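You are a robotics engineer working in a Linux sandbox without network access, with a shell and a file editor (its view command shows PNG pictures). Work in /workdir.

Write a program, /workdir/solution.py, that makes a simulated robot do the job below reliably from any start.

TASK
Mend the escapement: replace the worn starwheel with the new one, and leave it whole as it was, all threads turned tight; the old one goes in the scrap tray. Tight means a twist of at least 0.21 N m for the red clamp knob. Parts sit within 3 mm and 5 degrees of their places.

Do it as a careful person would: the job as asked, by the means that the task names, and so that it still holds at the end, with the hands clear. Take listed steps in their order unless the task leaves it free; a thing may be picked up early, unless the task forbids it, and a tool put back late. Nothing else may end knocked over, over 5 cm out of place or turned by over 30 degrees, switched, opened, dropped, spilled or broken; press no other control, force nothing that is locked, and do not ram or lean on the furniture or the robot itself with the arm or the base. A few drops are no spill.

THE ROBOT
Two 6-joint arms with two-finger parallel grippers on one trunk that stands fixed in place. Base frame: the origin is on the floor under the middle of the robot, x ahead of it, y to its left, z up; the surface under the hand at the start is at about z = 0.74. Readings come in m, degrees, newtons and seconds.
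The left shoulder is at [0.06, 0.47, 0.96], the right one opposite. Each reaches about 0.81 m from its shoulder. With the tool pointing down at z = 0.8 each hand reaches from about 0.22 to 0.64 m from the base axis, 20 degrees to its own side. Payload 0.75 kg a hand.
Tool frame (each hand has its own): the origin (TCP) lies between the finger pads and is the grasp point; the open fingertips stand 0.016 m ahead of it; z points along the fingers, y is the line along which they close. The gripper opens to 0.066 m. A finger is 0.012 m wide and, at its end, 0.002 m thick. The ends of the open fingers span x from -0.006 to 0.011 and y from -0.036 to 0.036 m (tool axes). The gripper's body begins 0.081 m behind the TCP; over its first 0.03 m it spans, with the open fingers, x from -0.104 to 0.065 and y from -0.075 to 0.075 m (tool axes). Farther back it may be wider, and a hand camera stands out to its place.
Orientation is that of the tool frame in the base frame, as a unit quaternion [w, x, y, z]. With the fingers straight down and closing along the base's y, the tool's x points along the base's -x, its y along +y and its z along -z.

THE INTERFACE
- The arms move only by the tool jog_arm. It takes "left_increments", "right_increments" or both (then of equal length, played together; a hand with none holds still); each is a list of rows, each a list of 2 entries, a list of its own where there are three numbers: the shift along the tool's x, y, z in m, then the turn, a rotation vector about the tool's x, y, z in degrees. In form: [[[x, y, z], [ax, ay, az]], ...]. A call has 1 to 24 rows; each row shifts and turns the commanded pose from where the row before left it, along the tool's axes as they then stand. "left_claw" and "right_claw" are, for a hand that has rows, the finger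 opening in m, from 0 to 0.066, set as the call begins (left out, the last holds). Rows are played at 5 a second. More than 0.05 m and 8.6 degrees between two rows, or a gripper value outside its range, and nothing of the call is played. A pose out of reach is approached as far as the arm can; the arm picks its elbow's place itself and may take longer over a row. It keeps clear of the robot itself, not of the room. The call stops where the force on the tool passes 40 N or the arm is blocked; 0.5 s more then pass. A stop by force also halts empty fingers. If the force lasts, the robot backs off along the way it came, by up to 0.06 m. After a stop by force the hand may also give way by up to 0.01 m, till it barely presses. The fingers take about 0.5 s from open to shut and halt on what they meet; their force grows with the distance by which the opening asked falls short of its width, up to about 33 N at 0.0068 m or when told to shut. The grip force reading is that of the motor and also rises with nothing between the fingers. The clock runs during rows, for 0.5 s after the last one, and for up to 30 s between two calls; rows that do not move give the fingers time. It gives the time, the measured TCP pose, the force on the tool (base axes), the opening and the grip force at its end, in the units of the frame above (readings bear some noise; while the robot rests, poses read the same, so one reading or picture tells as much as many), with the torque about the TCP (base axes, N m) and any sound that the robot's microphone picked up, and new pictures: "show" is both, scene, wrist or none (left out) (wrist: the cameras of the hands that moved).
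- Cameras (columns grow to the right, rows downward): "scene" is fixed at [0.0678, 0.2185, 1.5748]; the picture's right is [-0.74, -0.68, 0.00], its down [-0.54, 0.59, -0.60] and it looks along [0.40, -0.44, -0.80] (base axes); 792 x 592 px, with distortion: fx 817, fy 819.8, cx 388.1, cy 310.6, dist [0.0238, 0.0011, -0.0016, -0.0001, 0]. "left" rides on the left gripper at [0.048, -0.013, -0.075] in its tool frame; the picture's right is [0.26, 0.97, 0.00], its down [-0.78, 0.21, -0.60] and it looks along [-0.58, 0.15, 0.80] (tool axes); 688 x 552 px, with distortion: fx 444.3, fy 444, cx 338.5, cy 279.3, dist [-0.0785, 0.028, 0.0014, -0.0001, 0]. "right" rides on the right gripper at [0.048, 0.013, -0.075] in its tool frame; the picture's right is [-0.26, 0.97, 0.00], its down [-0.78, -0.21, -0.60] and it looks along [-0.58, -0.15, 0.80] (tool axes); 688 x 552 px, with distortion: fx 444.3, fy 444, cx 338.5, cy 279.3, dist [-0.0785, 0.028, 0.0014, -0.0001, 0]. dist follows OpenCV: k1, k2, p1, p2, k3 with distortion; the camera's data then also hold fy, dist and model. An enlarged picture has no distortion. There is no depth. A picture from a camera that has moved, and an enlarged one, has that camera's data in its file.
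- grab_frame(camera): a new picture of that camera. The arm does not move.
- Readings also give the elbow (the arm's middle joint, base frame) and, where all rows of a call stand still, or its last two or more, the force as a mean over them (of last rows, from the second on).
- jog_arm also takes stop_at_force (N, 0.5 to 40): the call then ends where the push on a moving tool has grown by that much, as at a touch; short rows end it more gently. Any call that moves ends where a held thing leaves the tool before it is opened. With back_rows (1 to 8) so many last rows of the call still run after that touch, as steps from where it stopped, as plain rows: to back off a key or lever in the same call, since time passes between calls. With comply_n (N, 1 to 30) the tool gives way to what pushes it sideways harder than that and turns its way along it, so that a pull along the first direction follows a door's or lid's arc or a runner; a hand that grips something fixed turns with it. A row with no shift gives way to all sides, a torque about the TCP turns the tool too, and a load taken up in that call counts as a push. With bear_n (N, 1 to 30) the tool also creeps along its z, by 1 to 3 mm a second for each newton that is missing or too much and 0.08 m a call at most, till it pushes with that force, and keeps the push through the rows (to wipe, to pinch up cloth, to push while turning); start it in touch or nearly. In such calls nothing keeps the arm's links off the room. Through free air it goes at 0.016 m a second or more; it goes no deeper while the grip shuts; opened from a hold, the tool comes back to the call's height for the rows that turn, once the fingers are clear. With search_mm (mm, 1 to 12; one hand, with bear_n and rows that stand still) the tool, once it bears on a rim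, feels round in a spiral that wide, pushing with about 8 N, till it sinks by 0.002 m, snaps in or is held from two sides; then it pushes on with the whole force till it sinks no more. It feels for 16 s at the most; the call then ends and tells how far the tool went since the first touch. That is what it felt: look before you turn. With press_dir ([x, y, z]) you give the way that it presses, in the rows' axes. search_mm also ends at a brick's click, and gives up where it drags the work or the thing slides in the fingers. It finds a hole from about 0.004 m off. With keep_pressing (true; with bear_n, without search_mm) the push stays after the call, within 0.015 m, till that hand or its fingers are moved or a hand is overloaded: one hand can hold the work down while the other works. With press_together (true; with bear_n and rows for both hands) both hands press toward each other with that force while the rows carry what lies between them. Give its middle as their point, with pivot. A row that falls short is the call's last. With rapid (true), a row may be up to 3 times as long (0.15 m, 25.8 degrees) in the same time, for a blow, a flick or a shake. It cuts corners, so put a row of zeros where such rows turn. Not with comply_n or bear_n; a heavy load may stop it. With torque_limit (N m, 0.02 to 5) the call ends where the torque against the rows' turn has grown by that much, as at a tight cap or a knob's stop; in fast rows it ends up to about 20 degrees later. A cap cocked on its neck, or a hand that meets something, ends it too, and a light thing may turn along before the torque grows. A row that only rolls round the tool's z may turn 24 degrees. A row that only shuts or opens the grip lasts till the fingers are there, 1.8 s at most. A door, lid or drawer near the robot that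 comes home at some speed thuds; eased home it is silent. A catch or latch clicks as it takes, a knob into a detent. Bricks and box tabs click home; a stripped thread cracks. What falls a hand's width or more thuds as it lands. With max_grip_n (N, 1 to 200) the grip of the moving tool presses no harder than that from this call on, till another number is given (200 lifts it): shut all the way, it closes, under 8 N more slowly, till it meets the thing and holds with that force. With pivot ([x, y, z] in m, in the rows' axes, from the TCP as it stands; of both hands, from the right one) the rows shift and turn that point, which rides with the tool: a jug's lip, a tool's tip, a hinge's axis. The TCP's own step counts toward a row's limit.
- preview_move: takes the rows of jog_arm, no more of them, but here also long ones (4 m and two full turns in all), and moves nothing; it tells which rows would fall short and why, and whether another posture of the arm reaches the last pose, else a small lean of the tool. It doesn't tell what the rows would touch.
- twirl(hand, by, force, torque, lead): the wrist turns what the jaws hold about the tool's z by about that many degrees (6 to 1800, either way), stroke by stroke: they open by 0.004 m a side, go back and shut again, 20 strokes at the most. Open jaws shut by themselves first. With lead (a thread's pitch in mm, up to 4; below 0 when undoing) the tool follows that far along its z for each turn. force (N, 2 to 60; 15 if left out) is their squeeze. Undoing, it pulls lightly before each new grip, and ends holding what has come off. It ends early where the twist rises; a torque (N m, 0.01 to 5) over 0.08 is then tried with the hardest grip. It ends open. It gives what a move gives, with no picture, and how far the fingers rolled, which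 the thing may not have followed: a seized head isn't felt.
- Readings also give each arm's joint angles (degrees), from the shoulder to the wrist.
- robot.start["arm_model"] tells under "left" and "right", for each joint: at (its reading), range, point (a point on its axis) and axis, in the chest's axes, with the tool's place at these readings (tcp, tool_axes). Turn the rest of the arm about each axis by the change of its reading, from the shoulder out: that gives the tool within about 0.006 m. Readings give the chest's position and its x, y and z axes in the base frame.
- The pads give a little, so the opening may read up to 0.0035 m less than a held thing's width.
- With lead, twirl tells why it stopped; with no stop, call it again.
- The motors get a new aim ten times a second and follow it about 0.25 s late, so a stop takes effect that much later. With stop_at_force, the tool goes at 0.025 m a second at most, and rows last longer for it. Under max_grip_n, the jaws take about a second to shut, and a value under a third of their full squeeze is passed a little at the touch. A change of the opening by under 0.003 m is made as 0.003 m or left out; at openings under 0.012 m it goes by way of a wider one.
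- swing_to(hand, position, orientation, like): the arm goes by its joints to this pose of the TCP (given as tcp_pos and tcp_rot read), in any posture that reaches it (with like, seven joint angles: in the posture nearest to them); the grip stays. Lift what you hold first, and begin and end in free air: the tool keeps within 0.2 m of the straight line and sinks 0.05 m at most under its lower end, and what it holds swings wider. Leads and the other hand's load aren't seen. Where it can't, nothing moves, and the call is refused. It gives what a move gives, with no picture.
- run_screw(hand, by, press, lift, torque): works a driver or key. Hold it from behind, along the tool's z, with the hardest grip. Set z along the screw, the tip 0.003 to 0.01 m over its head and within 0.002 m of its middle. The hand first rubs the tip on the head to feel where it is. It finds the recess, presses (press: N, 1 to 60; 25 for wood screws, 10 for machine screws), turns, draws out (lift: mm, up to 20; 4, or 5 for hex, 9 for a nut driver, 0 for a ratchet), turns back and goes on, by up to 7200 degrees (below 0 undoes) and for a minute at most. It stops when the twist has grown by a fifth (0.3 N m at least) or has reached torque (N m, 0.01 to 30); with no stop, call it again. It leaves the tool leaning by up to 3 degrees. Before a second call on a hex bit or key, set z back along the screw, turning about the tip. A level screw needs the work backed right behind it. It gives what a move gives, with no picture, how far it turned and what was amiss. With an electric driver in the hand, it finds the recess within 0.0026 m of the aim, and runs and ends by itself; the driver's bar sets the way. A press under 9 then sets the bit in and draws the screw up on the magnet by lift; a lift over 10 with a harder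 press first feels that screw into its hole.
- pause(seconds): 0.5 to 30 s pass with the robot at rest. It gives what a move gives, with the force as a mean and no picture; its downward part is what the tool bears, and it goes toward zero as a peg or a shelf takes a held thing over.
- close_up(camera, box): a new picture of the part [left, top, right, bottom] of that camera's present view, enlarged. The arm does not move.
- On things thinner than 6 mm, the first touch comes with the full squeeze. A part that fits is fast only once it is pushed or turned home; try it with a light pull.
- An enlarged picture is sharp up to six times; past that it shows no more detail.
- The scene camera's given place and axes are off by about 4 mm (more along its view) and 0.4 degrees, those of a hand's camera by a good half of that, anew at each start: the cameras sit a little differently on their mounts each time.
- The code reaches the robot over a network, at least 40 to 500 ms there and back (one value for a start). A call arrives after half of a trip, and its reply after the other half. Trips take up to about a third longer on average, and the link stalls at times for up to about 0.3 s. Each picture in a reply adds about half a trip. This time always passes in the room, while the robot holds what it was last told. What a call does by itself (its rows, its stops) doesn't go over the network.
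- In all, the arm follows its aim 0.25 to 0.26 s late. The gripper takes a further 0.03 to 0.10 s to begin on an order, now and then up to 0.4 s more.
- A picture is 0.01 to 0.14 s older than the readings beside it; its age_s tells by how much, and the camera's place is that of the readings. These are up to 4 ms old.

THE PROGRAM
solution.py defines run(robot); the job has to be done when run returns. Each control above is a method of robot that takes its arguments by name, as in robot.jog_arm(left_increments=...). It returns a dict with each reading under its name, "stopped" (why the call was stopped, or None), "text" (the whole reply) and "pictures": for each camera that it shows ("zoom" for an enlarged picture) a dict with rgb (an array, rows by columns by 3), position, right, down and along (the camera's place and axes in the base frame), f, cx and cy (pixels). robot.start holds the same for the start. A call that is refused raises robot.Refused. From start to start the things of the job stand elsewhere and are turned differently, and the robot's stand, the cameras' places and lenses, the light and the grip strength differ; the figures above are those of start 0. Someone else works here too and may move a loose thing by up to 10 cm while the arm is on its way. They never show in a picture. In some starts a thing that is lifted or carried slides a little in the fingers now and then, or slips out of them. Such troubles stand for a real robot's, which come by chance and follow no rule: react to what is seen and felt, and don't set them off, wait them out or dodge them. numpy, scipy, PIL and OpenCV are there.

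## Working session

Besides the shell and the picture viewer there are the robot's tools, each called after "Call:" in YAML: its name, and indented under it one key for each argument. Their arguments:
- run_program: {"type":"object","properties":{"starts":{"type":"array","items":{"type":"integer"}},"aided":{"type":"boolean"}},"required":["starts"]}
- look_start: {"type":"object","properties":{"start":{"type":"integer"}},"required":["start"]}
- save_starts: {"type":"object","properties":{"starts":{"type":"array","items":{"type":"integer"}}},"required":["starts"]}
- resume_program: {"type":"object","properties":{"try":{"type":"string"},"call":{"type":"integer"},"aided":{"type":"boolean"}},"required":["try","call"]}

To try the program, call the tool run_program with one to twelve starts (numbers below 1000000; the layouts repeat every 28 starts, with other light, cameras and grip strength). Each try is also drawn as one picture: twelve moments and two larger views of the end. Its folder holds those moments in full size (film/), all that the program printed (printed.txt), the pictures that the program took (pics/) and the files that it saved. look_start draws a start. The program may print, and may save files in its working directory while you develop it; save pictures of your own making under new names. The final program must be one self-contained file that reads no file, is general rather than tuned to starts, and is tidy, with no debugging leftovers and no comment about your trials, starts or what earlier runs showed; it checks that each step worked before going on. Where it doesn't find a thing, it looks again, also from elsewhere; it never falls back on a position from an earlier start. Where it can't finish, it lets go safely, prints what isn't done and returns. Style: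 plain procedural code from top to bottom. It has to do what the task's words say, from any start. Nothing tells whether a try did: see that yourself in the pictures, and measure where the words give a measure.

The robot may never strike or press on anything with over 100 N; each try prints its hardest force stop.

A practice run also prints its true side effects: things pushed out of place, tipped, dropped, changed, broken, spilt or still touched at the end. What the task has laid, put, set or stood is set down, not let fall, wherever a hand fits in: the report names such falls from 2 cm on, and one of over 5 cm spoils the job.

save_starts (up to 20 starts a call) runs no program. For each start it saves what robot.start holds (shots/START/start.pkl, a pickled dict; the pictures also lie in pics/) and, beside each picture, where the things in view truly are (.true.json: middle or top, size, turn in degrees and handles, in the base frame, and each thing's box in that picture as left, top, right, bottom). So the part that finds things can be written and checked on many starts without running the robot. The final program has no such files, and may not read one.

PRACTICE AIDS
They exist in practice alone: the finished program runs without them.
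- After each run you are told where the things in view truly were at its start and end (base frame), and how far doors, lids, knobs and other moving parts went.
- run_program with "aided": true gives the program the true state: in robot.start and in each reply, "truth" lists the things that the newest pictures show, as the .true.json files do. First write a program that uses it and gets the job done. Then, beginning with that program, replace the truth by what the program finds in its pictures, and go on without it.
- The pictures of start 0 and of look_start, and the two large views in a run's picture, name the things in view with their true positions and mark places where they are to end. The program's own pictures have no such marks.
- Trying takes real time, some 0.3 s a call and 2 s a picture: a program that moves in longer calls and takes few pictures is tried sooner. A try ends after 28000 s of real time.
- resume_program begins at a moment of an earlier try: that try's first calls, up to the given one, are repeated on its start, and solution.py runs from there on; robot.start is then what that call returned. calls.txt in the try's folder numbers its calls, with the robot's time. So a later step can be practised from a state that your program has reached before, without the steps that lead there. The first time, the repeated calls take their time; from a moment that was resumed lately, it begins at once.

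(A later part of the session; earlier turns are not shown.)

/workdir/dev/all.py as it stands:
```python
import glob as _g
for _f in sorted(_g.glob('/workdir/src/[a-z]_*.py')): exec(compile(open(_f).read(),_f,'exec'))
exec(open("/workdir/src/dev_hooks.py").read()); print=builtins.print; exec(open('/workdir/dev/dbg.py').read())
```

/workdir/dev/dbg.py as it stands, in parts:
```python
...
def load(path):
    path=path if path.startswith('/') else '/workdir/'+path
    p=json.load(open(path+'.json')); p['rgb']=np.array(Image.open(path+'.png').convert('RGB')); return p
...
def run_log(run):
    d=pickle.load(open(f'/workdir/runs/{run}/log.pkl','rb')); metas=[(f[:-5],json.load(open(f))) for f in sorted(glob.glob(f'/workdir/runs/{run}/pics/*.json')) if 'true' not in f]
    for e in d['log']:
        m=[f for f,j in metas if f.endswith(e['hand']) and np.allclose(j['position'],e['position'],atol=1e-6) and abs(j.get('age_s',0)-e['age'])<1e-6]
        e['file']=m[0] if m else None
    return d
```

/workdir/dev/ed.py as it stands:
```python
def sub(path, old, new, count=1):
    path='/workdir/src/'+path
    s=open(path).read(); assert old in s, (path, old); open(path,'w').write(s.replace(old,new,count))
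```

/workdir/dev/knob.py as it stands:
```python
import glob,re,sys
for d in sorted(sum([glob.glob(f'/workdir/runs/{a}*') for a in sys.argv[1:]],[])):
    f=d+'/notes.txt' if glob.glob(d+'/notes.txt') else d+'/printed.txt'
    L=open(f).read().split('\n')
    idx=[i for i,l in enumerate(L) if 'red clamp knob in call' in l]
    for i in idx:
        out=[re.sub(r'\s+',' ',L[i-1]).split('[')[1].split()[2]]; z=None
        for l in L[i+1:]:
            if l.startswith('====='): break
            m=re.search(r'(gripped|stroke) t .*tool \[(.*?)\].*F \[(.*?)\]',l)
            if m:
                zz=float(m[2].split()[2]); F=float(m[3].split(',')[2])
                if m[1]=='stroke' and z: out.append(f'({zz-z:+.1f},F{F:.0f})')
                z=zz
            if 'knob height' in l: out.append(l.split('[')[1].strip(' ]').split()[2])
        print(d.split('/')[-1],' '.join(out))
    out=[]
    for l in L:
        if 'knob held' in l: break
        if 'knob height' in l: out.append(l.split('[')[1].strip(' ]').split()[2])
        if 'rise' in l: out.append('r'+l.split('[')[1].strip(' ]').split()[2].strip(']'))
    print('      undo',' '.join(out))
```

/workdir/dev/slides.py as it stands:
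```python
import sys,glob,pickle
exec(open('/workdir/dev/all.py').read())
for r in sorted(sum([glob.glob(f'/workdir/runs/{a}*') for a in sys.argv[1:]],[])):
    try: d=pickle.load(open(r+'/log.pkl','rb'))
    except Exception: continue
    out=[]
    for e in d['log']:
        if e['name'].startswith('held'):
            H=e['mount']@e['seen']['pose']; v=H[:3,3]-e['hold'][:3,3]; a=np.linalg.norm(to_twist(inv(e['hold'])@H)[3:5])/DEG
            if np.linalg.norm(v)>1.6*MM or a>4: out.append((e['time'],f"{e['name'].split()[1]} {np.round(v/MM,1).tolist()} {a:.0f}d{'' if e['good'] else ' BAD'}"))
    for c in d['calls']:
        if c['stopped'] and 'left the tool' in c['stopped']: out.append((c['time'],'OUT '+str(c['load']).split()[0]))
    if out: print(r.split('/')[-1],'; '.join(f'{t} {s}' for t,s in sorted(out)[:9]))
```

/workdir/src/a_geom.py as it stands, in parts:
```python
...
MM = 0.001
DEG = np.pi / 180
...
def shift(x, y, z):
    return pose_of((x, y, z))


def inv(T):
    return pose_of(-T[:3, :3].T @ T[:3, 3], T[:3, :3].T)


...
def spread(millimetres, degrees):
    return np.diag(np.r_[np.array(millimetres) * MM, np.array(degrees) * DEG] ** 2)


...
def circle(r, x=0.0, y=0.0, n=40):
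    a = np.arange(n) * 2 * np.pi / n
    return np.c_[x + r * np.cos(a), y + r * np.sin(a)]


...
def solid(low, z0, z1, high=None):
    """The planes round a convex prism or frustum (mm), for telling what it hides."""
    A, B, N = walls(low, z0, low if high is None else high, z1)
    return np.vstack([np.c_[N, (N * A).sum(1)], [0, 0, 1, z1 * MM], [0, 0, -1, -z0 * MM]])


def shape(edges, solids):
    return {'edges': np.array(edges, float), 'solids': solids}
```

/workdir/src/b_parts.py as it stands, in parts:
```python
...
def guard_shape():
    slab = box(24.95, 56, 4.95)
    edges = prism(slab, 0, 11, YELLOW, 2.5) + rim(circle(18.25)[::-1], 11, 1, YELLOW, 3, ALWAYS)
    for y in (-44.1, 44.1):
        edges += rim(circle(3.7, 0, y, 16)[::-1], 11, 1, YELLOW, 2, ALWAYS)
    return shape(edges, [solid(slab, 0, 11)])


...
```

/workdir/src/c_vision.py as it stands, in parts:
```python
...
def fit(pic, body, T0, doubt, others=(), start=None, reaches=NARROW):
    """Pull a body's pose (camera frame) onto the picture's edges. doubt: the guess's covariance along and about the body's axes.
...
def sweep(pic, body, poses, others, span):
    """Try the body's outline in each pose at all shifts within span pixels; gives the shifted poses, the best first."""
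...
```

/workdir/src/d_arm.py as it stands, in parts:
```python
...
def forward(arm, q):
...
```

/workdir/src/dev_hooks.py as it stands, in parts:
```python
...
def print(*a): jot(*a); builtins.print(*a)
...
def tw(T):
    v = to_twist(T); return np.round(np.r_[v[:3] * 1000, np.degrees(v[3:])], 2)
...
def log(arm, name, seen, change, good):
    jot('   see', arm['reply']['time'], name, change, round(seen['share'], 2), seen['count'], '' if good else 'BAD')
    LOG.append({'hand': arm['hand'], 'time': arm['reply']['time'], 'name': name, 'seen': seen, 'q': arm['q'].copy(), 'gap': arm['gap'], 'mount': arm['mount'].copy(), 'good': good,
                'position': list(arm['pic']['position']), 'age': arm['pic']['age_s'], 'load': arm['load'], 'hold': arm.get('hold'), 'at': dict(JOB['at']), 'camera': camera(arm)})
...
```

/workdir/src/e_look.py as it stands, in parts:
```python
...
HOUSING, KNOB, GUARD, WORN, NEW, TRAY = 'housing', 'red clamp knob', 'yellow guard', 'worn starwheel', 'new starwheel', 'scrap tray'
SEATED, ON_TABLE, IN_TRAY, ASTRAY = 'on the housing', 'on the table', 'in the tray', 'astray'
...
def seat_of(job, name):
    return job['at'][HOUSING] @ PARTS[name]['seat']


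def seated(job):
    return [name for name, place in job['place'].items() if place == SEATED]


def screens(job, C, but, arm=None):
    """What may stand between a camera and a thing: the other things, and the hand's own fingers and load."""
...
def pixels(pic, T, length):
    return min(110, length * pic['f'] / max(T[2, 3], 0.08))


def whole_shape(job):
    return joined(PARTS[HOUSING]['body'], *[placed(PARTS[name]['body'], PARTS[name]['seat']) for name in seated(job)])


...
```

View /tmp/a.png

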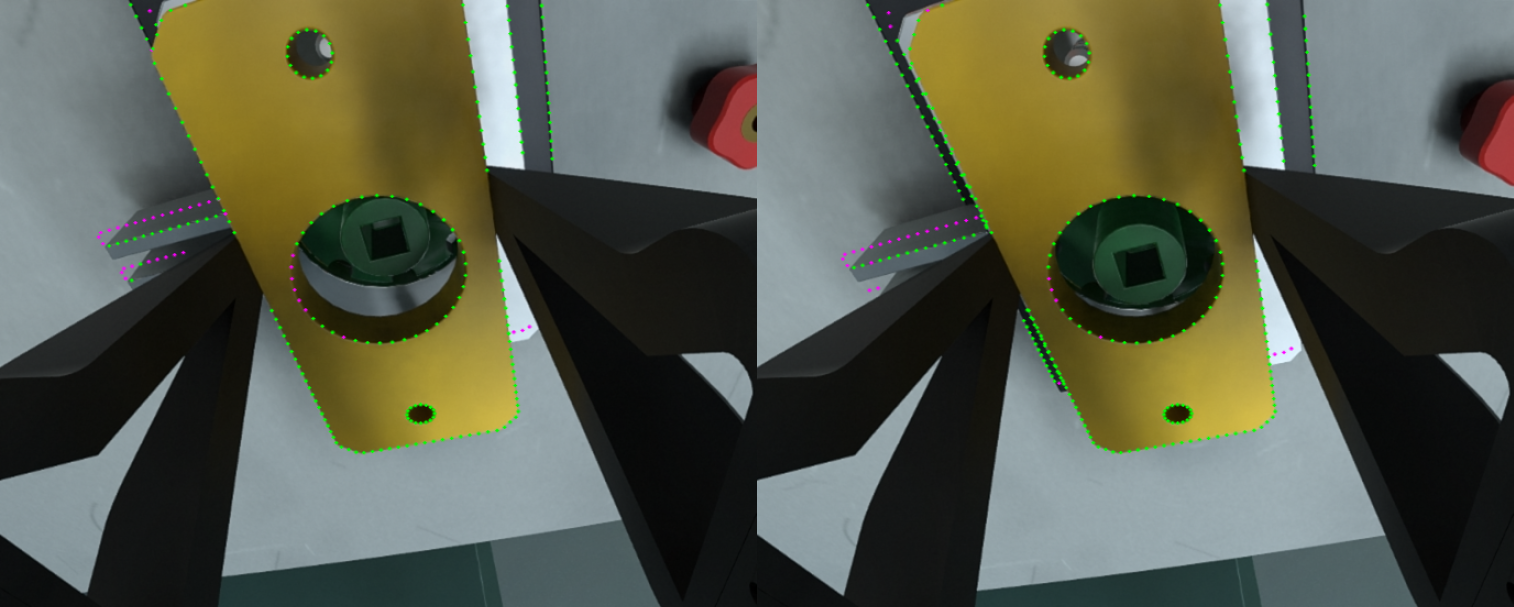

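```bash
cd /workdir && python - <<'E'
exec(open('dev/ed.py').read())
sub('b_parts.py',"    return shape(edges, [solid(slab, 0, 11)])","    return shape(edges, [np.vstack([solid(slab, 0, 11), [*-side, 0, -17.6 * MM]]) for side in circle(1, n=10)])")
E
cat > dev/amb.py <<'E'
import sys,time
exec(open('/workdir/dev/all.py').read())
out=[]
for run in sys.argv[1:]:
    d=run_log(run); t0=time.time()
    for e in d['log']:
        if e['name']!=HOUSING or not e['file'] or not 20<e['seen']['count']<170: continue
        pic=load(e['file']); W=e['at'][HOUSING]; job={'at':e['at']}
        job['place']={n:SEATED for n,T in e['at'].items() if n in (GUARD,WORN,NEW) and np.linalg.norm((T-seat_of(job,n))[:3,3])<.003}
        arm={'gap':e['gap'],'mount':e['mount'],'load':e['load'],'hold':e['hold']}
        T0=e['seen']['pose']; C=W@inv(T0); whole=whole_shape(job); others=screens(job,C,[HOUSING,*seated(job)],arm)
        doubt=spread([1.5]*3,[.3]*3)
        fs=[fit(pic,whole,T0@shift(0,dy*MM,0),doubt,others) for dy in (0,-4.6,4.6)]
        sw=sweep(pic,whole,[T0],others,pixels(pic,T0,.008))[0]
        fs.append(fit(pic,whole,T0,16*doubt,others,sw))
        out.append((run,e['time'],e['load'],e['seen']['count'],[f['count'] for f in fs],[round(f['share'],2) for f in fs],[tw(inv(T0)@f['pose'])[:3] for f in fs]))
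        c=out[-1][4]
        far=[np.linalg.norm(v)>2.2 for v in out[-1][6]]
        if any(f and x>0.9*c[0] for f,x in zip(far[1:],c[1:])) or far[0]: print(*out[-1][:6],out[-1][6][0],out[-1][6][int(np.argmax(c[1:]))+1])
    print('##',run,len(out),round(time.time()-t0))
E
python dev/amb.py 014_start22 | cut -c1-170 | awk 'NR<45 || /##/'
```

```text
014_start22 209.3 yellow guard 104 [104, 95, 105, 104] [1.0, 1.0, 1.0, 1.0] [ 0.24  0.53 -0.28] [ 1.03  2.9  -1.4 ]
014_start22 441.7 None 161 [167, 163, 158, 167] [1.0, 1.0, 0.93, 0.99] [ 0.35  0.53 -0.37] [ 0.89  1.17 -0.91]
014_start22 444.8 None 129 [138, 116, 129, 135] [0.97, 0.99, 0.88, 0.94] [ 0.39  0.68 -0.47] [ 0.86  1.3  -0.83]
014_start22 449.8 None 72 [73, 73, 73, 74] [1.0, 1.0, 1.0, 1.0] [ 0.11 -0.   -0.1 ] [ 0.61 -0.03 -0.59]
014_start22 455.0 yellow guard 71 [71, 67, 69, 71] [1.0, 0.89, 0.92, 1.0] [ 0.01  0.06 -0.01] [ 0.21  0.43 -0.12]
014_start22 459.6 yellow guard 46 [64, 40, 119, 118] [0.64, 0.44, 0.85, 0.84] [-0.06 -0.08 -0.08] [-0.07  4.35 -0.04]
014_start22 468.4 yellow guard 62 [80, 66, 145, 145] [0.62, 0.41, 0.9, 0.91] [-0.08 -0.16 -0.08] [-0.07  4.56  0.1 ]
014_start22 478.0 yellow guard 71 [83, 73, 161, 162] [0.58, 0.44, 0.95, 0.95] [-0.03 -0.14  0.01] [-0.05  4.64  0.12]
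014_start22 487.1 yellow guard 47 [65, 49, 138, 139] [0.59, 0.38, 0.9, 0.91] [-0.   -0.07  0.06] [0.06 4.57 0.31]
014_start22 493.9 yellow guard 47 [67, 51, 142, 142] [0.59, 0.4, 0.91, 0.92] [-0.03 -0.03 -0.06] [0.04 4.61 0.2 ]
014_start22 497.0 yellow guard 47 [65, 51, 131, 132] [0.57, 0.4, 0.9, 0.9] [-0.02 -0.   -0.06] [0.09 4.65 0.29]
014_start22 506.8 yellow guard 50 [64, 50, 141, 140] [0.55, 0.35, 0.97, 0.97] [-0.01 -0.06 -0.02] [0.1  4.73 0.36]
014_start22 515.9 yellow guard 51 [67, 53, 132, 67] [0.64, 0.42, 0.94, 0.64] [ 0.02 -0.03  0.08] [0.1  4.54 0.37]
014_start22 523.1 yellow guard 49 [64, 52, 133, 133] [0.58, 0.41, 0.94, 0.94] [ 0.02 -0.14  0.08] [0.11 4.67 0.38]
014_start22 528.4 yellow guard 51 [72, 53, 134, 72] [0.63, 0.41, 0.94, 0.63] [0.01 0.05 0.02] [0.08 4.74 0.29]
014_start22 537.8 yellow guard 53 [68, 56, 135, 138] [0.59, 0.4, 0.95, 0.96] [ 0.   -0.03  0.04] [0.14 4.74 0.44]
014_start22 548.6 yellow guard 59 [73, 54, 136, 73] [0.72, 0.42, 0.95, 0.72] [ 0.01 -0.05  0.04] [0.1  4.6  0.35]
014_start22 557.9 yellow guard 52 [71, 55, 140, 140] [0.64, 0.41, 0.96, 0.96] [0.01 0.05 0.01] [0.09 4.74 0.26]
014_start22 568.8 yellow guard 57 [72, 56, 136, 72] [0.64, 0.42, 0.97, 0.64] [ 0.04 -0.03  0.12] [0.1  4.7  0.36]
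014_start22 573.7 yellow guard 59 [71, 56, 137, 135] [0.7, 0.45, 0.96, 0.96] [ 0.04 -0.06  0.14] [0.11 4.69 0.37]
014_start22 581.2 yellow guard 57 [73, 57, 144, 142] [0.66, 0.43, 0.98, 0.98] [ 0.01 -0.01 -0.  ] [0.08 4.78 0.25]
014_start22 589.6 yellow guard 114 [114, 100, 114, 114] [1.0, 1.0, 1.0, 1.0] [ 0.26  0.43 -0.25] [ 0.89  2.   -1.14]
014_start22 612.8 None 165 [165, 163, 153, 162] [1.0, 1.0, 0.89, 0.98] [ 0.33  0.51 -0.36] [-0.24 -0.99  0.54]
014_start22 615.9 None 128 [140, 118, 132, 138] [0.99, 0.99, 0.89, 0.96] [ 0.41  0.72 -0.49] [ 0.9   1.38 -0.89]
014_start22 619.0 None 77 [76, 77, 76, 79] [1.0, 1.0, 1.0, 1.0] [ 0.12 -0.   -0.12] [ 0.94 -0.02 -1.04]
014_start22 624.2 yellow guard 85 [85, 86, 87, 86] [1.0, 1.0, 0.98, 1.0] [ 0.01  0.06 -0.02] [ 1.1   3.64 -1.41]
014_start22 628.9 yellow guard 41 [67, 53, 133, 133] [0.56, 0.35, 0.88, 0.88] [-0.13 -0.13 -0.31] [-0.11  4.43 -0.16]
014_start22 637.7 yellow guard 44 [58, 40, 133, 134] [0.53, 0.4, 0.88, 0.89] [-0.07 -0.11 -0.17] [-0.04  4.41 -0.  ]
014_start22 646.4 yellow guard 70 [89, 73, 159, 159] [0.6, 0.43, 0.94, 0.94] [-0.04 -0.07 -0.05] [-0.03  4.61  0.07]
014_start22 653.1 yellow guard 44 [61, 39, 132, 131] [0.52, 0.39, 0.88, 0.88] [-0.03 -0.01 -0.01] [-0.01  4.63  0.1 ]
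014_start22 662.5 yellow guard 73 [91, 76, 164, 90] [0.63, 0.43, 0.95, 0.62] [-0.01  0.04 -0.07] [-0.01  4.71  0.  ]
014_start22 673.5 yellow guard 49 [67, 50, 135, 66] [0.64, 0.38, 0.9, 0.63] [-0.02 -0.19  0.02] [0.08 4.43 0.4 ]
014_start22 676.7 yellow guard 48 [69, 49, 137, 139] [0.59, 0.38, 0.9, 0.91] [ 0.   -0.07  0.06] [0.08 4.46 0.29]
014_start22 684.1 yellow guard 48 [63, 54, 140, 141] [0.55, 0.36, 0.95, 0.97] [-0.01 -0.02 -0.02] [0.13 4.78 0.34]
014_start22 694.9 yellow guard 47 [65, 52, 141, 141] [0.58, 0.38, 0.95, 0.94] [ 0.01 -0.09  0.07] [0.11 4.64 0.39]
014_start22 704.0 yellow guard 49 [67, 53, 136, 137] [0.61, 0.38, 0.96, 0.96] [-0.01 -0.03 -0.01] [0.16 4.65 0.43]
014_start22 709.5 yellow guard 52 [72, 55, 139, 139] [0.63, 0.41, 0.92, 0.92] [ 0.04 -0.05  0.17] [0.11 4.7  0.4 ]
014_start22 712.7 yellow guard 54 [71, 52, 143, 146] [0.62, 0.38, 0.94, 0.95] [ 0.03 -0.01  0.11] [0.16 4.69 0.43]
014_start22 722.2 yellow guard 55 [70, 41, 139, 137] [0.61, 0.4, 0.96, 0.95] [0.02 0.   0.06] [0.12 4.85 0.33]
014_start22 729.4 yellow guard 57 [72, 53, 141, 142] [0.71, 0.43, 0.96, 0.96] [ 0.01 -0.04  0.07] [0.1  4.67 0.32]
014_start22 732.6 yellow guard 61 [75, 56, 138, 75] [0.74, 0.44, 0.96, 0.74] [ 0.04 -0.03  0.16] [0.1  4.67 0.4 ]
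014_start22 742.3 yellow guard 53 [69, 55, 148, 149] [0.59, 0.4, 0.98, 0.98] [0.02 0.04 0.07] [0.15 4.86 0.39]
014_start22 753.0 yellow guard 59 [72, 58, 143, 140] [0.66, 0.44, 0.97, 0.97] [ 0.02 -0.08  0.05] [0.07 4.68 0.28]
014_start22 760.2 yellow guard 57 [72, 57, 145, 146] [0.67, 0.43, 0.98, 0.99] [ 0.01 -0.01  0.01] [0.1  4.75 0.26]
## 014_start22 236 58
```

```bash
cd /workdir && sed -i 's/if any(f and x>0.9\*c\[0\] for f,x in zip(far\[1:\],c\[1:\])) or far\[0\]/if any(f and x>1.05*c[0]+3 for f,x in zip(far[1:],c[1:])) or far[0]/' dev/amb.py && (python dev/amb.py 014_start{5,6,10,14,18} > /tmp/amb1 & python dev/amb.py 014_start{19,20,21,23} 013_start{7,8,9} > /tmp/amb2; wait); cat /tmp/amb1 /tmp/amb2 | cut -c1-170 | head -70
```

```text
014_start5 386.2 None 103 [117, 127, 126, 117] [0.8, 0.92, 0.82, 0.84] [ 0.59  0.76 -0.74] [-0.63 -0.98  0.79]
## 014_start5 47 13
014_start6 190.6 red clamp knob 105 [106, 102, 115, 110] [0.93, 0.89, 0.92, 0.93] [0.01 0.01 0.02] [ 1.65  2.34 -2.16]
014_start6 214.1 None 157 [251, 466, 202, 466] [0.58, 0.96, 0.46, 0.96] [-0.    0.03  0.01] [-0.   -4.59  0.06]
014_start6 217.6 None 153 [250, 458, 222, 458] [0.58, 0.96, 0.49, 0.96] [-0.    0.04  0.01] [-0.01 -4.6   0.06]
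014_start6 221.0 None 133 [227, 419, 201, 417] [0.55, 0.93, 0.49, 0.93] [-0.    0.05  0.01] [-0.01 -4.58  0.07]
014_start6 517.9 None 35 [35, 18, 45, 39] [1.0, 0.7, 0.77, 1.0] [ 0.02  0.01 -0.05] [-0.18  2.33  0.58]
014_start6 523.2 None 22 [21, 13, 23, 28] [1.0, 0.62, 0.71, 1.0] [-0.04  0.04  0.07] [-0.95  1.01  1.96]
014_start6 619.5 None 95 [97, 104, 106, 104] [0.79, 0.89, 0.82, 0.86] [-0.09 -0.17  0.14] [ 1.52  2.   -1.51]
## 014_start6 96 14
## 014_start10 141 18
## 014_start14 171 12
## 014_start18 204 15
014_start19 376.9 None 111 [113, 112, 126, 128] [0.97, 0.81, 0.91, 0.93] [ 0.11  0.06 -0.12] [0.59 0.21 0.08]
014_start19 381.3 yellow guard 91 [86, 72, 101, 95] [0.9, 0.81, 0.87, 1.0] [ 0.02  0.05 -0.07] [ 1.11  2.52 -1.54]
## 014_start19 30 8
014_start20 169.5 None 146 [237, 459, 241, 239] [0.51, 0.95, 0.47, 0.51] [ 0.   -0.1  -0.06] [ 0.   -8.41 -0.17]
014_start20 176.7 None 130 [219, 436, 223, 220] [0.5, 0.95, 0.47, 0.51] [-0.03 -0.04  0.03] [-0.03 -8.39 -0.01]
014_start20 179.7 None 130 [222, 418, 217, 220] [0.51, 0.96, 0.46, 0.51] [-0.03 -0.17  0.02] [-0.03 -8.46 -0.  ]
014_start20 342.4 None 59 [61, 51, 56, 74] [0.64, 0.6, 0.69, 0.87] [-0.02  0.17  0.1 ] [-1.95  4.13  4.68]
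014_start20 346.6 None 56 [58, 51, 60, 73] [0.83, 0.78, 0.94, 0.94] [-0.22  0.84  0.45] [-1.76  3.72  3.27]
014_start20 349.9 None 67 [72, 59, 71, 83] [0.9, 0.75, 0.89, 0.92] [-0.08  0.32  0.13] [-1.19  1.59  1.61]
014_start20 375.4 None 50 [51, 43, 42, 67] [0.97, 0.75, 0.91, 0.95] [ 0.03 -0.05 -0.08] [ 0.98 -0.82 -1.9 ]
## 014_start20 90 16
014_start21 398.3 None 146 [156, 155, 154, 173] [0.67, 0.75, 0.64, 0.76] [-0.05 -0.16  0.05] [-1.56 -2.45  3.39]
## 014_start21 129 14
## 014_start23 170 17
## 013_start7 216 17
013_start8 439.9 None 110 [114, 121, 120, 125] [0.73, 0.74, 0.84, 0.88] [ 0.11 -0.12 -0.15] [-0.72  0.71  1.99]
## 013_start8 261 12
## 013_start9 299 11
```

```bash
cd /workdir && python dev/knob.py 014 013 | grep -v undo | cut -c1-200; sed -n '/PLAN red clamp knob on the housing/,$p' runs/014_start6/notes.txt | sed -n '/hover/,$p' | head -32 | cut -c1-200
```

```text
013_start0 5.9 5.28 (-0.7,F1) 4.6 (-0.6,F-7) 3.8 (-0.9,F-0) 3.06 (-0.7,F0) 2.17 (-0.8,F-1) 1.36 (-1.0,F7) 0.32 (-0.3,F2)
013_start11 6.59 5.63 (-0.9,F2) 4.64 (-0.9,F-3) 3.81 (-0.8,F0) 3.23 (-1.0,F4) 2.39 (-0.9,F-4) 1.44 (-1.1,F2) 0.39 (-0.7,F-0)
013_start12 5.93 6.22 (-0.7,F0) 5.45 (-0.5,F-4) 4.66 (-1.0,F1) 3.86 (-0.4,F-1) 3. (-0.6,F1) 1.91 (-0.8,F-1) 1.13 (-0.7,F-0)
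013_start13 6.13 6.01 (-1.1,F0) 5.32 (-1.2,F3) 4.34 (-0.7,F0) 3.65 (-0.7,F2) 2.67 (-0.6,F-1) 1.87 (-1.2,F-1) 0.84 (-0.5,F1)
013_start15 5.95 5.65 (-0.8,F1) 4.88 (-0.6,F1) 3.95 (-0.8,F-2) 3.14 (-0.8,F1) 2.25 (-0.8,F-1) 1.38 (-0.8,F-6) 0.42 (-0.1,F5)
013_start7 6.69 6.02 (-1.1,F3) 4.41 (-1.1,F-1) 3.85 (-0.5,F-2) 3.53 (-0.7,F-5) 2.31 (-0.7,F5) 1.67 (-0.9,F0) 0.46 (-0.6,F-0)
013_start8 6.44 6.14 (-1.0,F5) 5.25 (-1.0,F-1) 4.2 (-0.6,F-6) 3.34 (-1.0,F-0) 2.38 (-0.6,F-1) 1.77 (-1.1,F7) 0.81 (-0.7,F5)
013_start9 5.83 5.63 (-0.7,F4) 4.86 (-0.6,F-6) 3.97 (-0.8,F-1) 3.16 (-0.7,F3) 2.2 (-1.0,F0) 1.3 (-0.7,F-0) 0.4 (-0.3,F4)
014_start10 6.97 5.45 (-0.9,F-5) 4.78 (-0.8,F4) 3.67 (-0.7,F-2) 2.95 (-1.0,F2) 2.24 (-0.8,F-4) 1.53 (-1.0,F-2) 0.6 (-0.8,F0)
014_start18 6.04 5.45 (-0.9,F5) 4.54 (-0.8,F0) 3.52 (-1.0,F-1) 2.96 (-0.6,F-3) 2.18 (-0.7,F1) 1.36 (-0.7,F4) 0.15 (-0.3,F0)
014_start20 far: 5.54 (-1.0,F5) 4.86 (-0.6,F1) 2.45 (-0.3,F-8) 3.16 (-1.1,F3) 2.19 (-0.6,F-4) 2.74 (-0.7,F-0) 0.91 (-1.0,F-1)
014_start21 5.97 5.31 (-1.3,F2) 4.67 (-0.7,F-8) 3.71 (-1.3,F5) 3.46 (-0.4,F-6) 2.3 (-1.2,F-0) 1.6 (-1.2,F2) 0.55 (-0.5,F-4)
014_start23 5.98 5.52 (-0.7,F-2) 4.66 (-0.7,F-4) 3.97 (-0.6,F-2) 2.93 (-0.7,F1) 2.12 (-1.0,F0) 1.32 (-1.0,F3) 0.41 (-0.1,F4)
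014_start5 5.92 5.3 (-0.9,F0) 4.72 (-0.7,F-6) 4.16 (-1.0,F-0) 2.92 (-1.0,F7) 2.32 (-0.9,F-0) 1.55 (-1.1,F1) 0.67 (-0.2,F1)
014_start6 6.87 5.8 (+6.5,F-1)
   hover [ 0.76 13.07] [-0.18 -0.74 13.07 -0.49  0.07  0.14]
      miss [ 0.57  0.15 -0.14] [ 0.01 -0.16 -0.26]
   see 642.8 housing [ 0.12 -0.01  0.11 -0.    0.03 -0.01] 0.96 180 
   see 642.8 held red clamp knob [ 0.01 -0.01  0.02  0.01  0.   -0.05] 0.83 94 
   hover [ 0.69 13.35] [ 0.33 -0.61 13.35 -0.61  0.01  0.21]
      down 10.3 [ 0.1  -0.4  10.33 -0.68 -0.07  0.19] [-5.0, -6.9, -0.1]
      down 7.3 [-1.01  0.33 10.77 -0.51  0.2  -0.21] [-1.2, -1.9, -1.5]
      down 4.3 [-0.55  0.29  7.29 -0.47  0.32  0.26] [-5.7, -5.6, 1.0]
      down 1.3 [-0.67  0.33  7.27 -0.45  0.11  0.02] [-7.4, -10.2, 7.2]
   see 653.2 housing [ 0.18  0.04 -0.05  0.01  0.02 -0.04] 0.97 173 
   see 653.2 held red clamp knob [ 0.93 -0.35 -0.46 -1.61 -3.64  0.67] 0.78 87 
   stopped [ 0.34 -0.18  6.87 -2.03 -3.55  0.75]
===== red clamp knob in call 328 housing:444,18,740,-0 scrap:522,-194,740,101 worn:525,-192,744,-19 new:444,18,766,90 yellow:444,18,774,-0
   stroke t 658.4 tool [445.53 -26.66 816.13] J [48.5, 61.9, 0.0, 34.2, 1.2, 85.8, 159.8] F [-3.1, -4.0, 1.1] [0.05, -0.05, 0.02] gap 0.0266 32.6
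   see 665.6 housing [ 0.74  0.77  0.21  0.19 -0.12 -0.02] 0.99 94 
   see 665.6 red clamp knob [ -0.52   0.51  -1.36  -0.04  -0.05 -19.3 ] 0.84 97 
   knob height [ 0.24 -0.04  5.8 ]
      miss [0.36 0.52 1.32] [0.03 0.02 0.15]
   gripped t 669.8 tool [443.78 -26.71 813.39] J [48.6, 61.4, 0.0, 35.7, 1.2, 84.6, -160.1] F [1.9, 1.4, 0.2] [0.07, -0.15, -0.04] gap 0.0275 33.5
   stroke t 674.6 tool [444.96 -24.42 819.85] J [48.6, 61.3, 0.0, 34.7, 1.3, 85.1, 159.4] F [0.6, 0.1, -1.3] [-0.04, 0.02, -0.03] gap 0.0266 33.0
   see 681.6 housing [-0.21  0.03 -0.21  0.03 -0.02  0.1 ] 0.99 95 
   see 681.6 red clamp knob [ 0.21 -0.17  1.48  0.02  0.02 -0.04] 0.04 5 BAD
Trying again: the red clamp knob is not seen on its stud.
===== setback call 340 housing:444,18,740,-0 scrap:522,-194,740,101 worn:525,-192,744,-19 new:444,18,766,90 yellow:444,18,774,-0 red:445,-27,791,-123
   mount right [ 0.73 -0.52 -0.42  0.08 -0.12 -0.17] 1.0 142
   see 695.5 housing [-0.86 -0.38 -0.06 -0.08  0.09  0.09] 0.78 268 
   spot red clamp knob [551.31 -28.09 738.11   1.95  -2.98  22.05] 0.25 32
   spot red clamp knob [832.17  33.65 736.74   2.25  -8.79  53.52] 0.787 37
   spot red clamp knob [519.76 -35.99 779.3    2.82   4.61  15.12] 0.246 29
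   mount right [ 0.75 -0.52 -0.47  0.07 -0.11 -0.17] 0.958 136
   see 703.6 housing [ 0.88  0.09 -0.17  0.03 -0.1  -0.07] 0.93 323 
   spot red clamp knob [551.99 -25.58 729.21 -21.51  11.24  68.61] 0.333 44
```

```bash
cd /workdir && python dev/slides.py 012 013 014 | cut -c1-420; grep -h "left the tool" -B6 runs/01[234]*/notes.txt runs/01[23]*/printed.txt 2>/dev/null | grep -v 'stops so far' | cut -c1-170 | head -60
```

```text
012_start1 266.0 new [0.1, -0.1, 2.6] 0d; 344.6 yellow [0.3, -0.0, 2.6] 2d
012_start2 180.5 yellow [0.5, 0.1, 3.0] 3d; 425.8 yellow [0.4, -0.1, 4.1] 4d
012_start3 245.1 new [0.1, 0.0, 3.2] 0d; 363.6 red [1.0, 0.1, 0.4] 4d
012_start4 178.9 red [0.7, -0.0, 3.3] 4d; 386.4 yellow [0.3, -0.0, 3.5] 3d
013_start11 301.5 new [1.0, -0.0, 3.3] 1d; 418.3 red [1.8, -0.1, -0.6] 1d
013_start13 361.9 worn [1.7, -0.0, 6.7] 0d
013_start14 314.5 OUT yellow; 429.3 worn [0.6, -0.1, 6.3] 1d
013_start15 280.6 worn [-0.1, -2.0, -0.2] 0d; 392.8 yellow [0.4, -0.0, 2.7] 3d
013_start6 221.4 yellow [0.3, 0.0, 2.8] 2d; 276.0 worn [0.5, 0.1, 1.8] 0d; 617.9 yellow [-0.5, -0.1, -0.7] 5d
013_start7 352.9 OUT yellow
013_start8 270.1 worn [-0.2, -1.7, 0.0] 0d
014_start10 445.9 red [1.3, -0.0, 0.3] 5d; 463.8 red [2.5, -0.1, 0.7] 7d
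014_start14 329.2 new [0.1, -0.3, -2.7] 3d BAD
014_start19 165.3 OUT yellow; 199.3 OUT yellow; 316.5 new [-0.1, 2.0, -0.3] 1d; 331.5 new [1.8, -0.1, 4.8] 2d
014_start20 223.3 yellow [-1.4, -0.1, -1.4] 0d; 227.1 OUT yellow; 266.1 yellow [0.2, 0.0, 2.5] 2d; 365.6 new [6.3, 0.1, -1.1] 8d; 470.3 OUT yellow; 511.4 yellow [0.3, -0.0, 2.3] 3d
014_start21 135.3 red [0.0, -1.8, -0.1] 0d; 235.7 worn [-0.3, -1.8, 0.4] 0d; 412.8 red [0.3, -2.0, -0.6] 2d
014_start22 203.8 yellow [0.2, -0.0, -2.1] 0d; 478.0 yellow [0.7, -0.0, 0.6] 5d; 506.8 yellow [0.7, 0.0, 0.6] 5d; 662.5 yellow [0.7, 0.0, 0.6] 5d; 842.1 yellow [0.6, 0.0, 0.6] 5d; 909.9 yellow [0.7, 0.0, 0.5] 5d; 1015.5 yellow [0.6, -0.0, 0.6] 5d; 1081.8 yellow [0.7, -0.0, 0.4] 5d; 1200.1 yellow [0.6, -0.0, 0.5] 5d
014_start6 267.5 OUT yellow; 465.4 new [0.1, -0.0, 2.0] 0d
      miss [-0.64  0.03  1.62] [-0.03  0.17  0.22]
   see 160.3 housing [-0.2   0.05  0.17  0.08 -0.07 -0.02] 0.77 118 
   see 160.3 yellow guard [-0.07  0.04 -0.05 -0.01  0.05 -0.05] 0.96 149 
   grasp miss [-0.91  0.    1.79]
   gripped t 161.8 tool [439.67 -30.34 789.6 ] J [49.8, 60.1, 0.0, 43.1, -3.0, 77.7, -40.0] F [0.5, 0.5, 4.3] [-0.09, -0.07, -0.01] gap 0.0497 33.0
   lifted t 163.1 tool [439.11 -30.79 796.19] J [49.8, 59.9, 0.0, 42.3, -3.0, 79.3, -39.8] F [2.9, 4.4, -5.7] [0.13, -0.1, -0.07] gap 0.0497 32.9
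   !! 165.3 right stopped in row 5 (right hand): the held thing left the tool; the commanded pose is now the measured one []
--
   gripped t 193.7 tool [438.19 -30.75 797.54] J [48.1, 54.0, 0.0, 54.0, 2.5, 68.0, -45.9] F [-2.4, -5.0, 1.5] [0.11, -0.07, 0.03] gap 0.0497 33.0
   lifted t 194.5 tool [437.17 -31.02 797.75] J [48.2, 54.0, 0.0, 54.0, 2.6, 68.3, -46.2] F [3.4, 4.1, -4.4] [0.07, -0.08, 0.09] gap 0.0497 32.5
   lifted t 195.5 tool [437.03 -31.09 804.06] J [48.2, 53.4, 0.0, 53.8, 2.6, 69.0, -46.5] F [2.6, 3.2, -4.0] [0.16, -0.08, 0.08] gap 0.0497 33.0
   see 196.3 housing [-0.06 -0.21 -0.13 -0.03  0.01  0.01] 0.99 129 
   see 196.3 held yellow guard [ 0.02  0.01  0.03 -0.01 -0.1  -0.03] 0.98 159 
===== yellow guard held call 107 housing:439,-25,740,0 worn:439,-25,766,0 new:373,105,740,66 scrap:467,-224,740,115 red:331,-29,740,147
   !! 199.3 right stopped in row 4 (right hand): the held thing left the tool; the commanded pose is now the measured one []
--
   gripped t 219.4 tool [442.04 -53.29 794.19] J [47.7, 58.4, 0.0, 45.3, 1.8, 77.8, -41.5] F [0.4, -0.7, -0.1] [0.04, 0.02, -0.03] gap 0.0498 33.2
   lifted t 220.8 tool [441.53 -53.94 804.08] J [47.7, 57.5, 0.0, 45.0, 1.8, 79.0, -42.0] F [0.2, 1.1, -4.0] [0.06, -0.1, 0.0] gap 0.0498 32.7
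   lifted t 222.3 tool [442.35 -53.24 823.56] J [47.7, 56.7, 0.0, 42.8, 1.8, 81.9, -42.0] F [0.3, 1.4, -3.3] [0.02, -0.11, 0.0] gap 0.0498 33.4
   see 223.3 housing [-0.59 -0.46  0.12 -0.05  0.06 -0.  ] 1.0 78 
   see 223.3 held yellow guard [ 0.06  1.35  1.35  0.04 -0.03 -0.19] 0.95 156 
===== yellow guard held call 111 housing:442,-47,740,0 worn:442,-47,766,0 new:479,119,740,76 scrap:433,-273,740,86 red:331,-48,740,15
   !! 227.1 right stopped in row 6 (right hand): the held thing left the tool; the commanded pose is now the measured one []
--
   see 466.0 yellow guard [-0.16  0.08  0.1   0.09  0.11  0.06] 0.99 175 
   grasp miss [ 0.21 -0.24  0.83]
   gripped t 467.8 tool [ 319.53 -165.97  756.55] J [50.1, 33.1, 0.0, 104.3, 1.9, 44.5, -39.1] F [0.2, 1.3, 5.9] [-0.13, -0.1, 0.02] gap 0.0498 32.4
   lifted t 468.8 tool [ 319.01 -167.03  760.01] J [50.1, 32.6, 0.0, 104.3, 1.9, 45.3, -39.0] F [1.3, 1.2, -4.4] [0.12, -0.06, -0.01] gap 0.0498 32.8
--
      miss [-0.32 -0.05  0.47] [0.14 0.17 0.1 ]
   see 261.6 housing [ 0.07  0.07  0.21  0.03 -0.09 -0.01] 0.67 112 
   see 261.6 yellow guard [-0.11  0.12  0.03 -0.04  0.01 -0.  ] 0.96 150 
   grasp miss [-0.22 -0.11  0.88]
   gripped t 264.1 tool [444.2   23.33 790.76] J [50.2, 60.2, 0.0, 42.7, -1.2, 75.8, -39.2] F [-5.8, 7.2, -0.5] [-0.12, -0.12, 0.0] gap 0.0495 32.7
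   lifted t 265.6 tool [443.68  23.33 800.65] J [50.3, 59.1, 0.0, 42.8, -1.2, 76.6, -39.0] F [5.3, -7.2, -4.4] [-0.11, -0.03, 0.04] gap 0.0495 33.1
   !! 267.5 left stopped in row 4 (left hand): the held thing left the tool; the commanded pose is now the measured one []
--
   gripped t 305.9 tool [387.32   7.97 794.59] J [55.3, 60.1, 0.0, 41.7, 2.5, 77.1, -35.1] F [1.8, 2.8, 5.0] [-0.21, 0.37, -0.01] gap 0.0496 33.1
   lifted t 307.4 tool [387.23   6.9  803.78] J [55.2, 59.2, 0.0, 41.7, 2.5, 78.1, -35.3] F [2.1, 2.1, -5.2] [0.07, -0.11, -0.09] gap 0.0496 32.9
   lifted t 309.1 tool [386.37   6.16 821.79] J [55.3, 58.2, 0.0, 40.2, 2.5, 81.0, -35.4] F [1.3, 0.6, -3.8] [0.05, -0.05, 0.04] gap 0.0496 33.1
   see 310.2 housing [-0.05 -0.18 -0.05 -0.03  0.01  0.01] 1.0 65 
   see 310.2 held yellow guard [-0.01  0.53  0.04 -0.01  0.14  0.24] 0.96 146 
===== yellow guard held call 146 housing:388,11,740,0 worn:388,11,766,0 new:304,88,740,54 scrap:524,-164,740,108 red:282,13,740,-90
   !! 314.5 right stopped in row 6 (right hand): the held thing left the tool; the commanded pose is now the measured one []
--
   gripped t 347.7 tool [271.2  -91.27 757.37] J [61.7, 35.2, 0.0, 100.3, -1.9, 43.5, -30.6] F [-0.8, -0.8, 3.8] [-0.23, -0.06, -0.02] gap 0.0496 32.9
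   lifted t 348.6 tool [270.97 -91.78 759.06] J [61.7, 35.0, 0.0, 100.3, -1.9, 43.8, -30.6] F [0.4, 1.8, -4.4] [0.12, -0.1, 0.02] gap 0.0496 33.1
   lifted t 349.8 tool [270.47 -92.5  765.92] J [61.7, 34.1, 0.0, 100.3, -1.9, 45.0, -30.6] F [0.8, 1.1, -4.5] [0.06, -0.06, 0.0] gap 0.0496 33.2
   see 350.7 housing [-0.21 -0.23 -0.49 -0.06  0.01  0.02] 1.0 66 
   see 350.7 held yellow guard [-0.05  0.09  0.05  0.1   0.46  0.21] 0.99 163 
===== yellow guard held call 195 housing:389,25,740,0 scrap:417,-191,740,156 red:279,21,740,15 worn:418,-190,744,-24 new:389,25,766,0
   !! 352.9 right stopped in row 3 (right hand): the held thing left the tool; the commanded pose is now the measured one []
```

```bash
cd /workdir && grep -h '!!' runs/01[4-9]*/notes.txt | sed -e "s/'stops so far[^']*'//" -e 's/[0-9]\+\(\.[0-9]\+\)\?/N/g' | sort | uniq -c | sort -rn | cut -c1-420 | head -20; python - <<'E'
import pickle,numpy as np
s=pickle.load(open('/workdir/shots/0/start.pkl','rb'))
m=s['arm_model']['left']
for k in m: print(k,np.round(m[k],3).tolist())
E
```

```text
    256    !! N right None []
     61    !! N left None []
      5    !! N right stopped in row N (right hand): the torque grew by the amount asked; the commanded pose is now the measured one []
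      4    !! N right stopped in row N (right hand): the held thing left the tool; the commanded pose is now the measured one []
      2    !! N right stopped in row N (right hand): the force on the tool passed its limit at N N (the readings are from after the stop); the commanded pose is now the measured one []
      1    !! N left stopped in row N (right hand): the force on the tool passed its limit at N N (the readings are from after the stop); the commanded pose is now the measured one []
      1    !! N left stopped in row N (left hand): the torque grew by the amount asked; the commanded pose is now the measured one []
      1    !! N left stopped in row N (left hand): the held thing left the tool; the commanded pose is now the measured one []
      1    !! N left stopped in row N (left hand): the force on the tool passed its limit at N N (the readings are from after the stop); the commanded pose is now the measured one []
      1    !! N left stopped in row N (left hand): the force on the tool changed by as much as was asked; the commanded pose now lies on the row's line, as far along as the tool got []
at [52.13, 17.51, 0.0, 69.08, 0.01, 94.36, 51.91]
range [[-175.0, 175.0], [-104.0, 70.0], [0.0, 0.0], [2.0, 178.0], [-175.0, 175.0], [-105.0, 126.0], [-175.0, 175.0]]
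point [[0.06, 0.47, -0.048], [0.06, 0.47, 0.0], [0.06, 0.47, 0.0], [0.15, 0.354, 0.268], [0.273, 0.196, 0.28], [0.334, 0.118, 0.286], [0.333, 0.119, 0.181]]
axis [[0.0, 0.0, -1.0], [0.789, 0.614, 0.0], [0.0, 0.0, 0.0], [0.789, 0.614, 0.0], [-0.613, 0.788, -0.059], [0.789, 0.614, -0.0], [0.01, -0.013, 1.0]]Traceback (most recent call last):
  File "<stdin>", line 4, in <module>
    return _wrapfunc(a, 'round', decimals=decimals, out=out)
    return _wrapit(obj, method, *args, **kwds)
    result = getattr(arr, method)(*args, **kwds)
numpy._core._exceptions._UFuncOutputCastingError: Cannot cast ufunc 'multiply' output from dtype('float64') to dtype('bool') with casting rule 'same_kind'
```

```bash
cd /workdir && grep -rh -i "reach" runs/01[4-9]*/calls.txt runs/01[5-9]*/printed.txt runs/01[5-9]*/notes.txt runs/020*/printed.txt | cut -c1-500 | sed -e 's/[0-9]\+\(\.[0-9]\+\)\?/N/g' | sort | uniq -c | sort -rn | head -8; head -5 runs/014_start16/calls.txt | cut -c1-300; ls runs/016_start16 runs/017_start17; tail -20 runs/016_start16/printed.txt | cut -c1-400
```

```text
      2 None ['time: N', 'right_tcp_pos: [N, N, N]', 'right_tcp_rot: [N, -N, N, N]', 'right_force: [-N, -N, -N]', 'right_wrist_torque: [N, -N, N]', 'right_finger_gap: N', 'right_grip_force: N', 'right_joint angles: [N, N, N, N, -N, N, N]', 'right_elbow: [N, -N, N]', 'right hand out of reach, approached as far as the arm can: row N (row N: joint N, N at its end (N is at the shoulder); short by N m and N degrees)
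      1 left hand would fall short: row N, N (row N: the arm is stretched; short by N m and N degrees; no clear posture reaches the last pose from here; it does with the tool turned by [-N, -N, N] degrees about the base axes)
      1 left hand would fall short: row N (row N: the arm would meet the robot's body; short by N m and N degrees; no clear posture reaches the last pose from here; it does with the tool turned by [-N, N, N] degrees about the base axes) dict_keys(['stopped', 'text', 'left hand would fall short', 'truth', 'pictures'])
      1 left hand would fall short: row N (row N: the arm would meet the robot's body; short by N m and N degrees; no clear posture reaches the last pose from here)
      1 every row is in reach
1 7.7 s jog_arm
2 8.7 s jog_arm
3 11.6 s jog_arm
4 11.7 s grab_frame
5 16.8 s jog_arm
runs/016_start16:
calls.txt
film
film.png
notes.txt
printed.txt
solution.py

runs/017_start17:
calls.txt
film
film.png
notes.txt
pics
printed.txt
solution.py
None ['time: 221.3', 'right_tcp_pos: [0.4359, 0.0542, 0.8974]', 'right_tcp_rot: [0.124, -0.452, 0.881, 0.063]', 'right_force: [-2.6, -4.2, -0.7]', 'right_wrist_torque: [0.13, -0.02, 0.04]', 'right_finger_gap: 0.0511', 'right_grip_force: 0.0', 'right_joint angles: [54.4, 61.8, 0.0, 20.5, -0.1, 81.7, 0.0]', 'right_elbow: [0.23, -0.2319, 1.0488]', 'right hand out of reach, approached as far as the ar
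None ['time: 222.9', 'right_tcp_pos: [0.4359, 0.0541, 0.903]', 'right_tcp_rot: [0.127, -0.452, 0.881, 0.064]', 'right_force: [-4.7, -5.6, -0.7]', 'right_mean force: [-4.59, -6.04, -0.21]', 'right_wrist_torque: [0.13, -0.03, 0.0]', 'right_finger_gap: 0.0511', 'right_grip_force: 0.0', 'right_joint angles: [54.4, 61.5, 0.0, 20.1, -0.1, 82.2, 0.0]', 'right_elbow: [0.2301, -0.2331, 1.0509]']
```

```bash
cd /workdir && grep -o "right hand out of reach.*" runs/016_start16/printed.txt runs/015_start16/printed.txt | cut -c1-700 | head -3; python - <<'E'
import pickle,numpy as np,glob
# largest jumps between the ordered and the reached pose in the logged runs
exec(open('/workdir/dev/all.py').read())
for r in sorted(glob.glob('/workdir/runs/014*')):
    d=pickle.load(open(r+'/log.pkl','rb')); arms={a['hand']:a for a in d['state']['arms']}
    e=[np.linalg.norm((forward(arms[c['hand']],c['q'])[0]-c['aim'])[:3,3]) for c in d['calls'] if c['aim'] is not None and not c['stopped']]
    q=np.array([c['q'] for c in d['calls']])/DEG
    print(r.split('/')[-1],np.round(np.percentile(e,[50,90,99,100])*1000,1),'elbow min',q[:,2].min().round(1),'shoulder max',q[:,1].max().round(1),'wrist pitch',q[:,4].min().round(0),q[:,4].max().round(0),'j4',np.abs(q[:,3]).max().round(0), 'err',np.round(arms['left']['error'][:6]/DEG,1),np.round(arms['left']['error'][6:]/MM,0))
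E
```

```text
runs/016_start16/printed.txt:right hand out of reach, approached as far as the arm can: row 1 (row 1: joint 2, 3 at its end (1 is at the shoulder); short by 0.022 m and 1.0 degrees)', "right joints allow a turn about the tool's z of: [170.0, -170.0]"]
014_start10 [ 5.2 13.7 18.6 19.1] elbow min 34.6 shoulder max 59.1 wrist pitch 42.0 90.0 j4 2.0 err [-0.6 -0.3  1.4  1.1 -1.2  0.3] [6. 3. 2.]
014_start14 [ 5.6 16.5 22.8 23.9] elbow min 30.1 shoulder max 60.3 wrist pitch 44.0 92.0 j4 3.0 err [-0.4  0.3  0.2  0.1 -0.1 -0.3] [ -5. -11.   5.]
014_start16 [ 11.7 165.7 667.6 671.6] elbow min 11.8 shoulder max 70.0 wrist pitch 11.0 102.0 j4 11.0 err [ 0.3 -0.1  0.5 -1.8 -1.8 -0.4] [ -9. -14.   1.]
014_start17 [  11.   246.1  728.3 1062.3] elbow min 13.8 shoulder max 68.8 wrist pitch 15.0 126.0 j4 109.0 err [-0.3  1.3 -0.8 -1.1  1.1 -0.6] [ -2. -15.   3.]
014_start18 [ 4.8 14.6 19.3 20.4] elbow min 56.7 shoulder max 49.8 wrist pitch 36.0 82.0 j4 2.0 err [0. 0. 0. 0. 0. 0.] [0. 0. 0.]
014_start19 [ 4.7 15.7 19.6 20.6] elbow min 33.4 shoulder max 60.2 wrist pitch 31.0 91.0 j4 17.0 err [-1.   1.3 -0.9 -1.5  1.6 -2.9] [-8. -2.  9.]
014_start20 [ 5.  14.3 20.2 21.6] elbow min 22.9 shoulder max 66.2 wrist pitch 36.0 95.0 j4 11.0 err [-1.8 -1.3 -0.5  0.7  1.7 -1.5] [-12. -21. -12.]
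014_start21 [ 5.3 16.6 20.9 22.7] elbow min 14.6 shoulder max 67.2 wrist pitch 32.0 102.0 j4 5.0 err [ 1.   0.8 -0.6 -4.1  2.4  0.7] [ 8. -5.  2.]
014_start22 [ 6.7 17.9 22.  23.1] elbow min 38.4 shoulder max 57.7 wrist pitch 20.0 88.0 j4 42.0 err [ 0.   0.3  0.1 -1.4  0.3  2.2] [4. 3. 3.]
014_start23 [ 5.3 13.4 18.1 19.8] elbow min 51.1 shoulder max 58.6 wrist pitch 39.0 83.0 j4 5.0 err [ 0.9  0.4  0.1 -3.8  0.3  0.4] [-1. -8.  2.]
014_start5 [ 5.8 15.2 21.6 22.1] elbow min 17.1 shoulder max 66.8 wrist pitch 42.0 105.0 j4 7.0 err [-1.5 -0.7  1.1  3.3 -1.  -1. ] [ 2.  3. -1.]
014_start6 [ 6.  16.  20.7 24.4] elbow min 21.2 shoulder max 63.4 wrist pitch 40.0 98.0 j4 7.0 err [-0.2 -0.4  0.7  1.1  1.5 -0.7] [13. -2.  0.]
```

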